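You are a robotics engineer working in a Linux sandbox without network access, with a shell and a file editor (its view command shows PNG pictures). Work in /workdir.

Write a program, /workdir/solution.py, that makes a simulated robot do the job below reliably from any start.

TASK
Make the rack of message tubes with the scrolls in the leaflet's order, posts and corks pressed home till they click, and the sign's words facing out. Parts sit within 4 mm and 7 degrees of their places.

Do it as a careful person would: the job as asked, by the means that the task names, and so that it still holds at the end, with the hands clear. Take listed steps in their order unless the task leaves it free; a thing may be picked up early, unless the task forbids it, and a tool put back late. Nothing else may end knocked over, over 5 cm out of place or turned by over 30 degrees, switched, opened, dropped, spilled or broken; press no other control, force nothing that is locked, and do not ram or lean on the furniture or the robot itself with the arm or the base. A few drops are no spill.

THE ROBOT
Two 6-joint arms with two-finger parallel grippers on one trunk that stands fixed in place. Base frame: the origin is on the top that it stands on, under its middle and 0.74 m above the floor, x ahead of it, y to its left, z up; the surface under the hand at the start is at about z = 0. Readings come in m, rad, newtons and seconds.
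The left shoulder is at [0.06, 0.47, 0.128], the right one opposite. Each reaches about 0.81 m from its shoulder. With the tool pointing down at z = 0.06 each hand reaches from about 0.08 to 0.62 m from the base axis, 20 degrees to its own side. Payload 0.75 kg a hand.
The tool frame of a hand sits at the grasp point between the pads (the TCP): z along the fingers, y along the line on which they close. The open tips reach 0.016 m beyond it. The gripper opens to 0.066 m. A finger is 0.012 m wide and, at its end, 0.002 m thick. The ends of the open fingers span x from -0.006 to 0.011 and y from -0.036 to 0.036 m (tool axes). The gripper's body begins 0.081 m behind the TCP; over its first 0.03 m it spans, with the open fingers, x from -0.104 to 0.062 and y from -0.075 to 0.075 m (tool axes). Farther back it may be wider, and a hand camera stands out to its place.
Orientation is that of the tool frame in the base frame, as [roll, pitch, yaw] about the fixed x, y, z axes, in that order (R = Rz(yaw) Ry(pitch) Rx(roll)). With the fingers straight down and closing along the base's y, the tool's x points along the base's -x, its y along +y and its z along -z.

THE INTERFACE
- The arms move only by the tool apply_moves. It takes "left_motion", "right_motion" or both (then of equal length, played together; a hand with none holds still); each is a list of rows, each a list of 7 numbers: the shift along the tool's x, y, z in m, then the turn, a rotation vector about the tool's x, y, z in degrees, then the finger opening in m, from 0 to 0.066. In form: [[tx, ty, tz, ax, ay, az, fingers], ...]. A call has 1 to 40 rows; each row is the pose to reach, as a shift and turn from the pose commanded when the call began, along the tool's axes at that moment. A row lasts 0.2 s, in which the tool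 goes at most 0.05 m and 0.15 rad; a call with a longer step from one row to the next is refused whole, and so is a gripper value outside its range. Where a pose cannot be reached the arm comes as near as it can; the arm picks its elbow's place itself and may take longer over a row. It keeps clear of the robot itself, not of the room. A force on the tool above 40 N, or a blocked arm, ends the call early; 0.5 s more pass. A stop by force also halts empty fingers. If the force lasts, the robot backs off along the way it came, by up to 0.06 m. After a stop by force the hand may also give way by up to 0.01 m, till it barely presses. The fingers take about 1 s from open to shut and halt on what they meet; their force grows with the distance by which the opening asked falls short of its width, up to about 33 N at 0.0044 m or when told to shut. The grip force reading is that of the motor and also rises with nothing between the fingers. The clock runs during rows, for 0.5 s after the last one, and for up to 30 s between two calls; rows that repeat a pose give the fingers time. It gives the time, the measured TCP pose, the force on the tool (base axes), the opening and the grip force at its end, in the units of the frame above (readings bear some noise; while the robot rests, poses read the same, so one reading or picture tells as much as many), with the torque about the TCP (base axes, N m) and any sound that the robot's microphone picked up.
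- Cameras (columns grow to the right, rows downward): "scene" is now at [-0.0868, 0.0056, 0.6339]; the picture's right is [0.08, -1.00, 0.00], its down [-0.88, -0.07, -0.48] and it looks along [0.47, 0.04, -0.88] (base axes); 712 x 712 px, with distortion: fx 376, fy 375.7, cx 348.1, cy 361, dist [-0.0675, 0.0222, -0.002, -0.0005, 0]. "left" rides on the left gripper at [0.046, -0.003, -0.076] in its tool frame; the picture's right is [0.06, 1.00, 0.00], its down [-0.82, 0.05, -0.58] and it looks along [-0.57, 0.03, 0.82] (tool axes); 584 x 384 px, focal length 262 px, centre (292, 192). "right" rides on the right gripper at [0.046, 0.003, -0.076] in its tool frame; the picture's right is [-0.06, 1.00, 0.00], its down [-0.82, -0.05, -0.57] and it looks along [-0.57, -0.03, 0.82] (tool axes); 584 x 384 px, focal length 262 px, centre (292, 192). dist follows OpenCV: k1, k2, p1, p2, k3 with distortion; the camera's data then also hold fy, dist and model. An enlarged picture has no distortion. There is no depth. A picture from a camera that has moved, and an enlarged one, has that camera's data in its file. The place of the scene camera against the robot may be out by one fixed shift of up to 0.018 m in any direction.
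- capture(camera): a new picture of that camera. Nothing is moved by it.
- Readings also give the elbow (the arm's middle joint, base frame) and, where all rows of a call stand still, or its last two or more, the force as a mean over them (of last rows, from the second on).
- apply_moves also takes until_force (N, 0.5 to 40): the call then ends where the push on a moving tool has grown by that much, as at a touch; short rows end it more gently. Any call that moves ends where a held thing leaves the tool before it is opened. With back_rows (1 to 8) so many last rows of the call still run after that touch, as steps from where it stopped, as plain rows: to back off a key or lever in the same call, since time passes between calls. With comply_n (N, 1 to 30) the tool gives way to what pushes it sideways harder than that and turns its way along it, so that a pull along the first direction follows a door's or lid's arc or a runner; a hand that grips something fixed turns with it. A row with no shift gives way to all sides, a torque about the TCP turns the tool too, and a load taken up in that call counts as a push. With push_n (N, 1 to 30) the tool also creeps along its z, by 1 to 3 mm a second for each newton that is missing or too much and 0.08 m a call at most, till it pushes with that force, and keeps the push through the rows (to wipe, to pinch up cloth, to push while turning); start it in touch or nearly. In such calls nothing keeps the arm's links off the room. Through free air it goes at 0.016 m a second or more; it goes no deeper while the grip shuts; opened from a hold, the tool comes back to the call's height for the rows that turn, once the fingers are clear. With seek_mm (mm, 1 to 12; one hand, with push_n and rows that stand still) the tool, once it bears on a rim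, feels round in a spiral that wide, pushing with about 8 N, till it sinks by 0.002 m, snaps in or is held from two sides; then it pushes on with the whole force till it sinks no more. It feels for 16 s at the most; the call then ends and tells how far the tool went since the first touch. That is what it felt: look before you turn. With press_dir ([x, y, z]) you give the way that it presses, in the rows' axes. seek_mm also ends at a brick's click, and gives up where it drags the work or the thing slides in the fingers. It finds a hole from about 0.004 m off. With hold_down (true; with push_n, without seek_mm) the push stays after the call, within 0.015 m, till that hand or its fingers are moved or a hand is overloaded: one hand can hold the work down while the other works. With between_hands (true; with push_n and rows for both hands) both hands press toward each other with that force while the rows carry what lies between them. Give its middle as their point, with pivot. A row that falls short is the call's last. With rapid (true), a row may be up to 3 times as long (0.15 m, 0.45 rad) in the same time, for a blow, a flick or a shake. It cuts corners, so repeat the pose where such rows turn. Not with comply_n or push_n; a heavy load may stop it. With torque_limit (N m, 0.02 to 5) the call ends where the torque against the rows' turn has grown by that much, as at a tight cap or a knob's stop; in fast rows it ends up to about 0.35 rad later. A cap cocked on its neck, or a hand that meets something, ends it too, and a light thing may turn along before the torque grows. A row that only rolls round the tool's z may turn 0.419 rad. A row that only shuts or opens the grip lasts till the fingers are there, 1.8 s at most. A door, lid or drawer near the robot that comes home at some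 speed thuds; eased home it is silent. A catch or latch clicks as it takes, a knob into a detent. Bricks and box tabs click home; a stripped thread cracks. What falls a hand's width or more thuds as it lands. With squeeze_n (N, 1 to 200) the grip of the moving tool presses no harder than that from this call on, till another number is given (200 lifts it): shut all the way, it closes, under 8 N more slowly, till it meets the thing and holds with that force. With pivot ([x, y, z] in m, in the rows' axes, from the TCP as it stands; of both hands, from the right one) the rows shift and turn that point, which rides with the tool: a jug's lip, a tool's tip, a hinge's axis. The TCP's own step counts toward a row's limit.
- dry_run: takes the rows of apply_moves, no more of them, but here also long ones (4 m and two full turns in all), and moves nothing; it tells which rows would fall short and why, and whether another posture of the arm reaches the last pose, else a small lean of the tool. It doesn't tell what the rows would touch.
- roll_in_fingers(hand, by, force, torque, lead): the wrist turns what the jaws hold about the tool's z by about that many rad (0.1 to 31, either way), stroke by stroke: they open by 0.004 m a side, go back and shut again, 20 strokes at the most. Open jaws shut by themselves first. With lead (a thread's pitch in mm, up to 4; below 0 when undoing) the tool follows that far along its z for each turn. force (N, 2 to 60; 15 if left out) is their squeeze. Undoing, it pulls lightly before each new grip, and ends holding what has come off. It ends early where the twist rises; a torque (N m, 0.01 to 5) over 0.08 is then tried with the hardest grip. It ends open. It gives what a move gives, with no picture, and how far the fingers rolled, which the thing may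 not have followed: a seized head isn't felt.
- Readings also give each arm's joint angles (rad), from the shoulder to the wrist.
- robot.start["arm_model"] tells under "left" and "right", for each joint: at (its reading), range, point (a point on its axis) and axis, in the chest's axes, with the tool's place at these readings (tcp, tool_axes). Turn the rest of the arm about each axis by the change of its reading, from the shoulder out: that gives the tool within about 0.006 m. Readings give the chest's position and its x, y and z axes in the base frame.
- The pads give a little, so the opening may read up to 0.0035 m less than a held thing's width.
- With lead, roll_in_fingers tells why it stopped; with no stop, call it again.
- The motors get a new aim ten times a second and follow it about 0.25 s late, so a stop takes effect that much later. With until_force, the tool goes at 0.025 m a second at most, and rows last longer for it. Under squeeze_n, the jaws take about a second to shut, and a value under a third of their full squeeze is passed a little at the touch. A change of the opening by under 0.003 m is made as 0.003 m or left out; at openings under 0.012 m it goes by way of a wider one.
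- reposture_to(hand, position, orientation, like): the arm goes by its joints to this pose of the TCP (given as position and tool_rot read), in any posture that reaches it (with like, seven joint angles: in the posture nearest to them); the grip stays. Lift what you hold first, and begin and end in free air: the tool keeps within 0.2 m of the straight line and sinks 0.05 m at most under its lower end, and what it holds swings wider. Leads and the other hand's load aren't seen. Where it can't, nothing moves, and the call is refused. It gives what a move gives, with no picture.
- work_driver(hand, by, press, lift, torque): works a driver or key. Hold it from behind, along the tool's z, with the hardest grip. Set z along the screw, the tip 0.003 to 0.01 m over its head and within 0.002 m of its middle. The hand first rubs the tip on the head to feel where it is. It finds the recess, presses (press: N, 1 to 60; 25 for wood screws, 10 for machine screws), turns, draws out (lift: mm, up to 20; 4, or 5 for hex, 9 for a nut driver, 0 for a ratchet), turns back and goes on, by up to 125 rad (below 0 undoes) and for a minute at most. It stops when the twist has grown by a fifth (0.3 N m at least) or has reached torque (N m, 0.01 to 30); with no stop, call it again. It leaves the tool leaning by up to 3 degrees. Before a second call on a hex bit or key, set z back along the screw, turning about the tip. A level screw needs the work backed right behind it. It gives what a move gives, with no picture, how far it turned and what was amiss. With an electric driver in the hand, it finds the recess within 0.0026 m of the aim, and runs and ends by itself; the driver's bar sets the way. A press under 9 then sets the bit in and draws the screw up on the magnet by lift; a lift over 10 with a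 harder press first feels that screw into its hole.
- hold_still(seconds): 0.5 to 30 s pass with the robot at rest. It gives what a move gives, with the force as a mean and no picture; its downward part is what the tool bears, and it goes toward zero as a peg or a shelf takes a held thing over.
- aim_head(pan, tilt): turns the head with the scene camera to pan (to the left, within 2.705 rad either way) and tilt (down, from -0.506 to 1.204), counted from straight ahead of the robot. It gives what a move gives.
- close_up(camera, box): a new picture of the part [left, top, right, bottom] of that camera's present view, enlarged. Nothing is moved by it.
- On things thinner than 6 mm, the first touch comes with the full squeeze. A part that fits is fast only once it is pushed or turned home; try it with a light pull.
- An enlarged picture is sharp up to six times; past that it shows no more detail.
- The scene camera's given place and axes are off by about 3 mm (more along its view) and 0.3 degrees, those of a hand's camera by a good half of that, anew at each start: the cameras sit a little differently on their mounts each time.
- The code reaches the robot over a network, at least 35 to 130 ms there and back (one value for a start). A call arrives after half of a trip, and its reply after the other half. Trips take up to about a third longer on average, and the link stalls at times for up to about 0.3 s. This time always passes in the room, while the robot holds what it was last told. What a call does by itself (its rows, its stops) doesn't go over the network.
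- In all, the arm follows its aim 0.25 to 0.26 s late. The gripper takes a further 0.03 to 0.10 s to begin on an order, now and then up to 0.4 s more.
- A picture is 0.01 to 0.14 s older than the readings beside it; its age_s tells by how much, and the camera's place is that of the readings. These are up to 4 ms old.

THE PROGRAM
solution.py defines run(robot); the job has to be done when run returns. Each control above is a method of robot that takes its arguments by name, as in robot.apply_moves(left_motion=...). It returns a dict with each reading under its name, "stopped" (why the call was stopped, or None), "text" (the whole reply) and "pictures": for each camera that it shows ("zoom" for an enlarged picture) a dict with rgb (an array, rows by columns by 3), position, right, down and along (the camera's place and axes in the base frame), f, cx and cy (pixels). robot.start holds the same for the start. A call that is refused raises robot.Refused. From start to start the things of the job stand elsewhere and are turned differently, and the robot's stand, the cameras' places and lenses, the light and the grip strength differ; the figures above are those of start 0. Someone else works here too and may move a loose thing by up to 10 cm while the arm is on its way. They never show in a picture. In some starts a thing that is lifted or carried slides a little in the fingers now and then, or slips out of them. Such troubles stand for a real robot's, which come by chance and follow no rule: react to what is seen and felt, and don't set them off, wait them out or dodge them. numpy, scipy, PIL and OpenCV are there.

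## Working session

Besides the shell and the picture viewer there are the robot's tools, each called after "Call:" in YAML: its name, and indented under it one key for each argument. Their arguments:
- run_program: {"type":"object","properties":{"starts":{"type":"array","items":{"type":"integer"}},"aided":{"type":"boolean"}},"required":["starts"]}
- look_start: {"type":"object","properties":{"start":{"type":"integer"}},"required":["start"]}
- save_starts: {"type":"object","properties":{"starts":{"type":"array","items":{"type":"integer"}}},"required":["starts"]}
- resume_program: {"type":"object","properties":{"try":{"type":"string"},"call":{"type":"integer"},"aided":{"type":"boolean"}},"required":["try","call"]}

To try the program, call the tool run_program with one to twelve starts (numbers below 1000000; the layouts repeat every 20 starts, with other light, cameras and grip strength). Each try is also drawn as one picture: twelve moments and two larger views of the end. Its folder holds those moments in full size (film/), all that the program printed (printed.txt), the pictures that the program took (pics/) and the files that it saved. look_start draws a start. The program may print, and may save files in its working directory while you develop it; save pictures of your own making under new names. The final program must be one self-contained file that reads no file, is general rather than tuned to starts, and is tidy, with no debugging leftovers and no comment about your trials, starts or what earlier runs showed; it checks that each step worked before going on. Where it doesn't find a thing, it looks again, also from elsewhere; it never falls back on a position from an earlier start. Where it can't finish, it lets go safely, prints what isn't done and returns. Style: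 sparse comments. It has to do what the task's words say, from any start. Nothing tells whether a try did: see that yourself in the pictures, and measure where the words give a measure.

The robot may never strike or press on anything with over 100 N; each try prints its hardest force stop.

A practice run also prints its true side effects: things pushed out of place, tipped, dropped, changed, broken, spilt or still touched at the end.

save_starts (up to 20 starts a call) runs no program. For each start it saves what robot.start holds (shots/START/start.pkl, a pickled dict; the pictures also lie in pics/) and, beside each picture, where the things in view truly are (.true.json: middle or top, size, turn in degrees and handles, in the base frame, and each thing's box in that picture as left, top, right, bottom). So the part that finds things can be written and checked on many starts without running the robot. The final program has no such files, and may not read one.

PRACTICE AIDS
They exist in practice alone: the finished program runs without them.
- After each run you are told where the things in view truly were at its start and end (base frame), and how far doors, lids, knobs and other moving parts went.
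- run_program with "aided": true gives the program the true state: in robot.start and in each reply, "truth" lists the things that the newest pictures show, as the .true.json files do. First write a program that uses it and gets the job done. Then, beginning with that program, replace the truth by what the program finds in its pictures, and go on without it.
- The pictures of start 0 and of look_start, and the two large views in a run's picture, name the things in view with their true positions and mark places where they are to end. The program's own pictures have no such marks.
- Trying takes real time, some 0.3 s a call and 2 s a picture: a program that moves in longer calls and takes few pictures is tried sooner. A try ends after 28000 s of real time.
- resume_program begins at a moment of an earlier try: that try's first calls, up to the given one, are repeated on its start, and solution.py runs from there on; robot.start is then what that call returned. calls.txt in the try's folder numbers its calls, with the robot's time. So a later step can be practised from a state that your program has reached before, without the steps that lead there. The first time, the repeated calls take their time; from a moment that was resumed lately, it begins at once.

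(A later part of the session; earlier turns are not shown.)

```bash
cd /workdir && sed -n 1760,2065p solution.py; cat dev/fin.py; ls -t runs | head -5; ls runs/*.txt runs/*.json 2>/dev/null | head
```

```text
        if norm(arm.error(tool, thing.seat[:3, 3]) * [1, 1, 0, 0.05, 0.05, 0.05]) > 0.012:
            if lowest(thing) < site.space(thing).clear - 0.01:
                rise(site, arm)
            come_over(site, arm, tool)
        elif lowest(thing) < lowest(thing, pose) + gap - 0.008:
            arm.line(lifted(arm.pose, lowest(thing, pose) + gap - lowest(thing)))
        arm.line(lifted(tool, gap))
        views = see_hold(site, arm, *also)
        if thing.seat[:3, 2] @ axis > 0.98:
            return views
    raise Setback('the %s keeps turning in the fingers' % thing.kind)


def holding(arm, pose):
    """The tool pose, near the present one, that has the held thing at the pose."""
    return alike(arm.held.kind, pose, arm.held.pose) @ inv(arm.held.seat)


def let_go(site, arm, bearer, pose):
    thing, arm.held = arm.held, None
    thing.rest_on(bearer, pose)
    arm.relax()
    arm.grip(OPENING[thing.kind])
    rise(site, arm)


def put_down(site, arm, pose):
    thing = arm.held
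    bring(site, arm, pose, 0.022)
    tool, about = holding(arm, pose), thing.seat[:3, 3]
    arm.line(lifted(tool, 0.003), 0.008)
    arm.sink(lifted(tool, -0.004), about, 2.0)
    let_go(site, arm, None, frame([*(thing.at()[:2] - pose[:2, 3]), 0]) @ pose)


def move(site, things, goal, care=1.0, regrip=False):
    """Gets one of the things into a hand that can take it to the goal, putting it down on the way where needed.

    With no goal it is stood at a free spot. Gives the hand, or None where there is no way.
    """
    for _ in range(8):
        _, thing, arm, hold, pose = plan(site, things, goal, care, regrip and things[0].bearer in site.arms)
        if thing is None:
            return None
        try:
            if not arm.held:
                pick(site, arm, thing, hold)
                rise(site, arm)
            things, regrip = [thing], False
            if pose is not goal:
                put_down(site, arm, pose)
            if pose is goal or goal is None and thing.standing:
                return arm
        except NoRoom:
            rise(site, arm)
    return None


def fetch(site, kind, hue, goal, care):
    """Gets such a part into a hand, after taking away its neighbours if they hem it in."""
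    for _ in range(4):
        in_the_way = [t for t in site.loose(kind, hue) if norm(t.middle[:2] - goal[:2, 3]) < 0.025]
        things = [arm.held for arm in site.arms if arm.held] or in_the_way or site.loose(kind, hue)
        if not things:
            raise Setback('no %s is to be seen' % kind)
        arm = things[0].kind == kind and move(site, things, goal, care, site.attempt > 1)
        if arm:
            return arm
        busy = [arm for arm in site.arms if arm.held]
        if busy:
            set_aside(site, busy[0])
        elif not things[0].bearer:
            if kind == 'scroll':
                things[0].pose = things[0].pose @ FLIPS[kind]
            near = [t for t in site.things if t.kind in ROUND and not t.bearer and t is not things[0]]
            near = sorted((norm(t.middle - things[0].middle), i, t) for i, t in enumerate(near))
            any(move(site, [t], None) for distance, _, t in near if distance < 0.1)
    raise Setback("the %s can't be gripped as it is needed" % kind)


def put_back(site, arm):
    if not move(site, [arm.held], None):
        set_aside(site, arm)


def set_aside(site, arm):
    """Puts what the hand holds on a free spot, turned as it is."""
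    thing = arm.held
    for spot, _ in site.space(thing).spots(12):
        try:
            return put_down(site, arm, frame(spot - [*thing.middle[:2], lowest(thing)]) @ thing.pose)
        except NoRoom:
            continue
    raise Setback('there is no place to put the %s down' % thing.kind)


# ---------------------------------------------------------------- the steps

SCROLL_DEPTH, SIGN_HALF, SIGN_LEAN, SIGN_SKEW = 0.042, SOLIDS['sign'][0][0][1], 9 * DEG, 5 * DEG
# At this lean the far side of the fingers is upright, and clear of the plate.
CLEAR_LEAN = 22 * DEG
SIGN_SHOWS = SOLIDS['sign'][0][2] - SLOT_DEPTH + 0.0005
# How much it matters that the hand is upright.
CARE = {'post': 5, 'plate': 3, 'tube': 2, 'scroll': 1, 'cork': 5, 'sign': 3}
# A part that is off by more than this is gripped anew.
AMISS = {'post': 0.007, 'plate': 0.004, 'tube': 0.004, 'scroll': 0.004, 'cork': 0.007, 'sign': 0.003}


def leaning(pose, angle, height=0.0):
    """The pose tipped toward the robot, about its point at that height."""
    return pose @ frame(UP * height, turn(1, -angle)) @ frame(-UP * height)


def cornered(place, side, depth=0.0, slide=0.004, skew=SIGN_SKEW):
    """The leaning sign, skewed so that its corner on one side is at that depth, and that far from the slot's end."""
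    corner = frame([0, side * SIGN_HALF, 0])
    skewed = frame([0, -side * slide, 0], turn(0, -side * skew))
    return leaning(lifted(place, SLOT_DEPTH - depth), SIGN_LEAN) @ corner @ skewed @ inv(corner)


def approach(site, kind, y):
    """The last pose in which such a part is held."""
    if kind == 'scroll':
        return lifted(site.place('tube', y), 0.085 - SCROLL_DEPTH)
    if kind == 'sign':
        return cornered(site.place('sign'), -1)
    return site.place(kind, y)


def see_rack(site, views):
    base = site.base
    base.pose = levelled(base.pose, MAT_TOP)
    if (refit(base, views, site.things, weights([0.003, 0.003, 0.0004], [0.002, 0.002, 0.015]), 0.005) < 0.45
            and refit(base, views, site.things, weights([0.01, 0.01, 0.0004], [0.002, 0.002, 0.06]), 0.016) < 0.37):
        raise Setback('the base is not where it was')


def see_tube(site, views, y):
    """The pose of the mouth of the tube in that pocket; tubes lean a little."""
    tube = site.mounted('tube', y)
    tube.pose = site.place('tube', y)
    pivot = tube.pose @ frame([0, 0, 0.027])
    refit(tube, views, site.things, prior_about(tube, pivot, [0.0008, 0.0008, 0.0006], [0.025, 0.025, 0.01]), 0.004)
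    return tube.pose @ frame([0, 0, tube.length])


def offer(site, arm, pose, gap):
    """Holds the part over its place, and measures both it and the rack."""
    views = bring(site, arm, pose, gap, CARE[arm.held.kind], [site.base])
    see_rack(site, views)
    return views


def spiral(spread, looks, pecks):
    """For each look, the shifts at which to feel for an opening."""
    k = np.arange(looks * pecks)
    return (spread * np.sqrt(k) * [np.cos(2.4 * k), np.sin(2.4 * k)]).T.reshape(looks, pecks, 2)


def enter(arm, mouth, depth, shifts, run_up=True):
    """Pecks about the pose at which the held thing meets its opening, till it goes in by that depth."""
    foot = arm.held.seat
    mouth = alike(arm.held.kind, mouth, arm.held.pose)
    bias = np.zeros(6)
    # Pecks that stop short of the opening show where the joints come to rest.
    for gain in (0.7, 0.4) if run_up else ():
        arm.peck(lifted(nudged(mouth, -bias), 0.004) @ inv(foot), run_up)
        bias += gain * offset(arm.held.pose, mouth) * [1, 1, 0, 0, 0, 1]
    for shift in np.pad(shifts, ((0, 0), (0, 4))):
        arm.peck(lifted(nudged(mouth, shift - bias), -0.003) @ inv(foot), run_up)
        short = arm.sink(lifted(mouth, -depth) @ inv(foot), foot[:3, 3], 3.0)
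        if short < 0.0015:
            return True
        if short > depth + 0.005:
            break
        bias += 0.25 * (offset(arm.held.pose, mouth) - shift) * [1, 1, 0, 0, 0, 1]
    return False


def press(arm, about, track, forces, floor=0.0):
    """Pushes down ever harder, till the part clicks or the point that pushes has slipped under the floor."""
    for force in forces:
        if arm.robot.clicked or (arm.pose @ np.r_[about, 1])[2] < floor:
            break
        try:
            arm.bear(force, about, track)
        except Setback:
            if arm.lost:
                raise


def poise(site, thing, pokes):
    """Brings a hand to just above the best of these poses of the thing in the tool frame; gives arm, tool and pose."""
    cost, tools = site.space(thing).rate(site.arms, thing, thing.pose, pokes, 8)
    if not np.isfinite(cost).any():
        raise Setback('no room to push the %s' % thing.kind)
    a, h = np.unravel_index(cost.argmin(), cost.shape)
    arm, tool = site.arms[a], tools[a, h]
    arm.opening = OPENING[thing.kind]
    come_over(site, arm, tool)
    arm.line(lifted(tool, 0.02))
    return arm, tool, pokes[h]


def tamp(site, thing, y):
    """Presses on the part's top with shut fingers."""
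    arm, tool, poke = poise(site, thing, pokes_for(thing.kind))
    tip = carry(poke, thing.length * UP[None])[0]
    before = thing.at(z=thing.length)
    see_thing(site, arm, thing)
    tool = frame(thing.at(z=thing.length) - before) @ tool
    arm.grip(0.001)
    arm.peck(lifted(tool, 0.001))
    arm.sink(lifted(tool, -0.010), tip, 2.0)
    if abs(arm.error(tool, tip)[2]) < 0.008:
        press(arm, tip, arm.pose, (8, 13, 16, 19, 22, 26), site.place(thing.kind, y)[2, 3] + thing.length - 0.005)
    arm.relax()
    rise(site, arm)
    arm.grip(OPENING[thing.kind])


def snap_in(site, arm, mouth, shifts, forces):
    """Sets a post or cork on its opening and presses on it; false where it didn't find the opening."""
    site.robot.heard = ''
    try:
        if enter(arm, mouth, 0.006, shifts):
            foot, entered = arm.held.seat[:3, 3], arm.pose
            press(arm, foot, holding(arm, mouth), forces)
            # The wrist yields sideways under the push; left so, it would drag the base along.
            arm.line(lifted(entered, -arm.error(entered, foot)[2]))
        elif not site.robot.clicked:
            return False
    except Setback:
        if not site.robot.clicked:
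            raise
    let_go(site, arm, site.base, mouth @ frame([0, 0, -0.007]))
    return True


def mount_post(site, arm, y):
    for shifts in spiral(0.0004, 7, 2):
        offer(site, arm, site.place('post', y), 0.028)
        if snap_in(site, arm, lifted(site.place('post', y), 0.010), shifts, (4, 9, 14, 17)):
            return
    raise Setback("the post didn't go over its stud")


def mount_plate(site, arm, y):
    for shifts in spiral(0.0003, 5, 5):
        offer(site, arm, site.place('plate'), 0.022)
        if enter(arm, lifted(site.place('plate'), 0.010), 0.009, shifts):
            return let_go(site, arm, site.base, site.place('plate'))
    raise Setback("the plate didn't go over the pins")


def mount_tube(site, arm, y):
    through = SEAT_HEIGHT['plate'] + 0.006 - TUBE_SEAT
    for shifts in spiral(0.0005, 5, 2):
        offer(site, arm, site.place('tube', y), through + 0.016)
        if enter(arm, lifted(site.place('tube', y), through), 0.006, shifts):
            return seat_tube(site, arm, y)
    raise Setback("the tube didn't go through the plate")


def seat_tube(site, arm, y):
    """Finds the pocket for a tube that is through the plate. It is not drawn back, as it might take the plate along."""
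    arm.line(holding(arm, lifted(site.place('tube', y), POCKET_DEPTH + 0.008)), 0.008)
    for shifts in spiral(0.0008, 4, 2):
        if enter(arm, lifted(site.place('tube', y), POCKET_DEPTH), POCKET_DEPTH - 0.001, shifts, run_up=False):
            break
        arm.relax()
        see_rack(site, see_hold(site, arm, site.base))
    arm.sink(lifted(arm.pose, -0.006), np.zeros(3), 2.0)
    let_go(site, arm, site.base, site.place('tube', y))


def mount_scroll(site, arm, y):
    for shifts in spiral(0.0007, 5, 2):
        mouth = see_tube(site, offer(site, arm, approach(site, 'scroll', y), SCROLL_DEPTH + 0.025), y)
        if enter(arm, mouth, 0.006, shifts):
            deep = holding(arm, mouth @ frame([0, 0, -SCROLL_DEPTH]))
            arm.line(deep, 0.008)
            if abs(arm.error(deep, np.zeros(3))[2]) < 0.006:
                return let_go(site, arm, site.base, site.place('scroll', y))
    site.mounted('tube', y).rest_on(None, site.place('tube', y) @ FLIPS['tube'])
    raise Setback("the scroll didn't go into its tube, which may be upside down")


def mount_cork(site, arm, y):
    for shifts in spiral(0.0004, 5, 3):
        mouth = see_tube(site, offer(site, arm, site.place('cork', y), 0.035), y)
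        if (inv(arm.held.seat) @ [PAD_X, 0, FINGER_TIP, 1])[2] < 0.0065:
            put_back(site, arm)
            raise Setback('the cork sat so deep in the fingers that they would have met the tube')
        if snap_in(site, arm, mouth, shifts, (4, 7)):
            return
    raise Setback("the cork didn't go into its tube")


def mount_sign(site, arm, y):
    """The hand fits beside the plate only if it leans, so the sign goes in aslant, and by one corner first."""
    sign = arm.held

    def cost(side):
        pose = cornered(site.place('sign'), side)
        return site.space(sign).rate([arm], sign, pose, sign.seat[None], CARE['sign'])[0].item()
import pickle,glob,sys,re
for d in sorted(glob.glob('/workdir/runs/%s_start*'%sys.argv[1])):
    L=pickle.load(open(d+'/log.pkl','rb'))
    t=[e[2]['truth'] for e in L if e[2].get('truth')]
    if not t: print(d[-11:],'no truth'); continue
    t0,t=t[0],t[-1]
    g=lambda k,f:[f(x) for x in t if k in x['name']]
    p=g('plate',lambda x:x['centre'])
    print(d[-11:],'plate',p,g('plate',lambda x:x['yaw']),'sign',g('sign',lambda x:(x['centre'],x['tilt'])),'tilt',max([0]+[x['tilt'] for x in t if 'sign' not in x['name']]),
      {k:sorted(set(g(k,lambda x:round(x['centre'][2]*1e3)))) for k in('post','tube','scroll','cork')})
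095_start460
095_start463
095_start461
095_start462
094_start455
```

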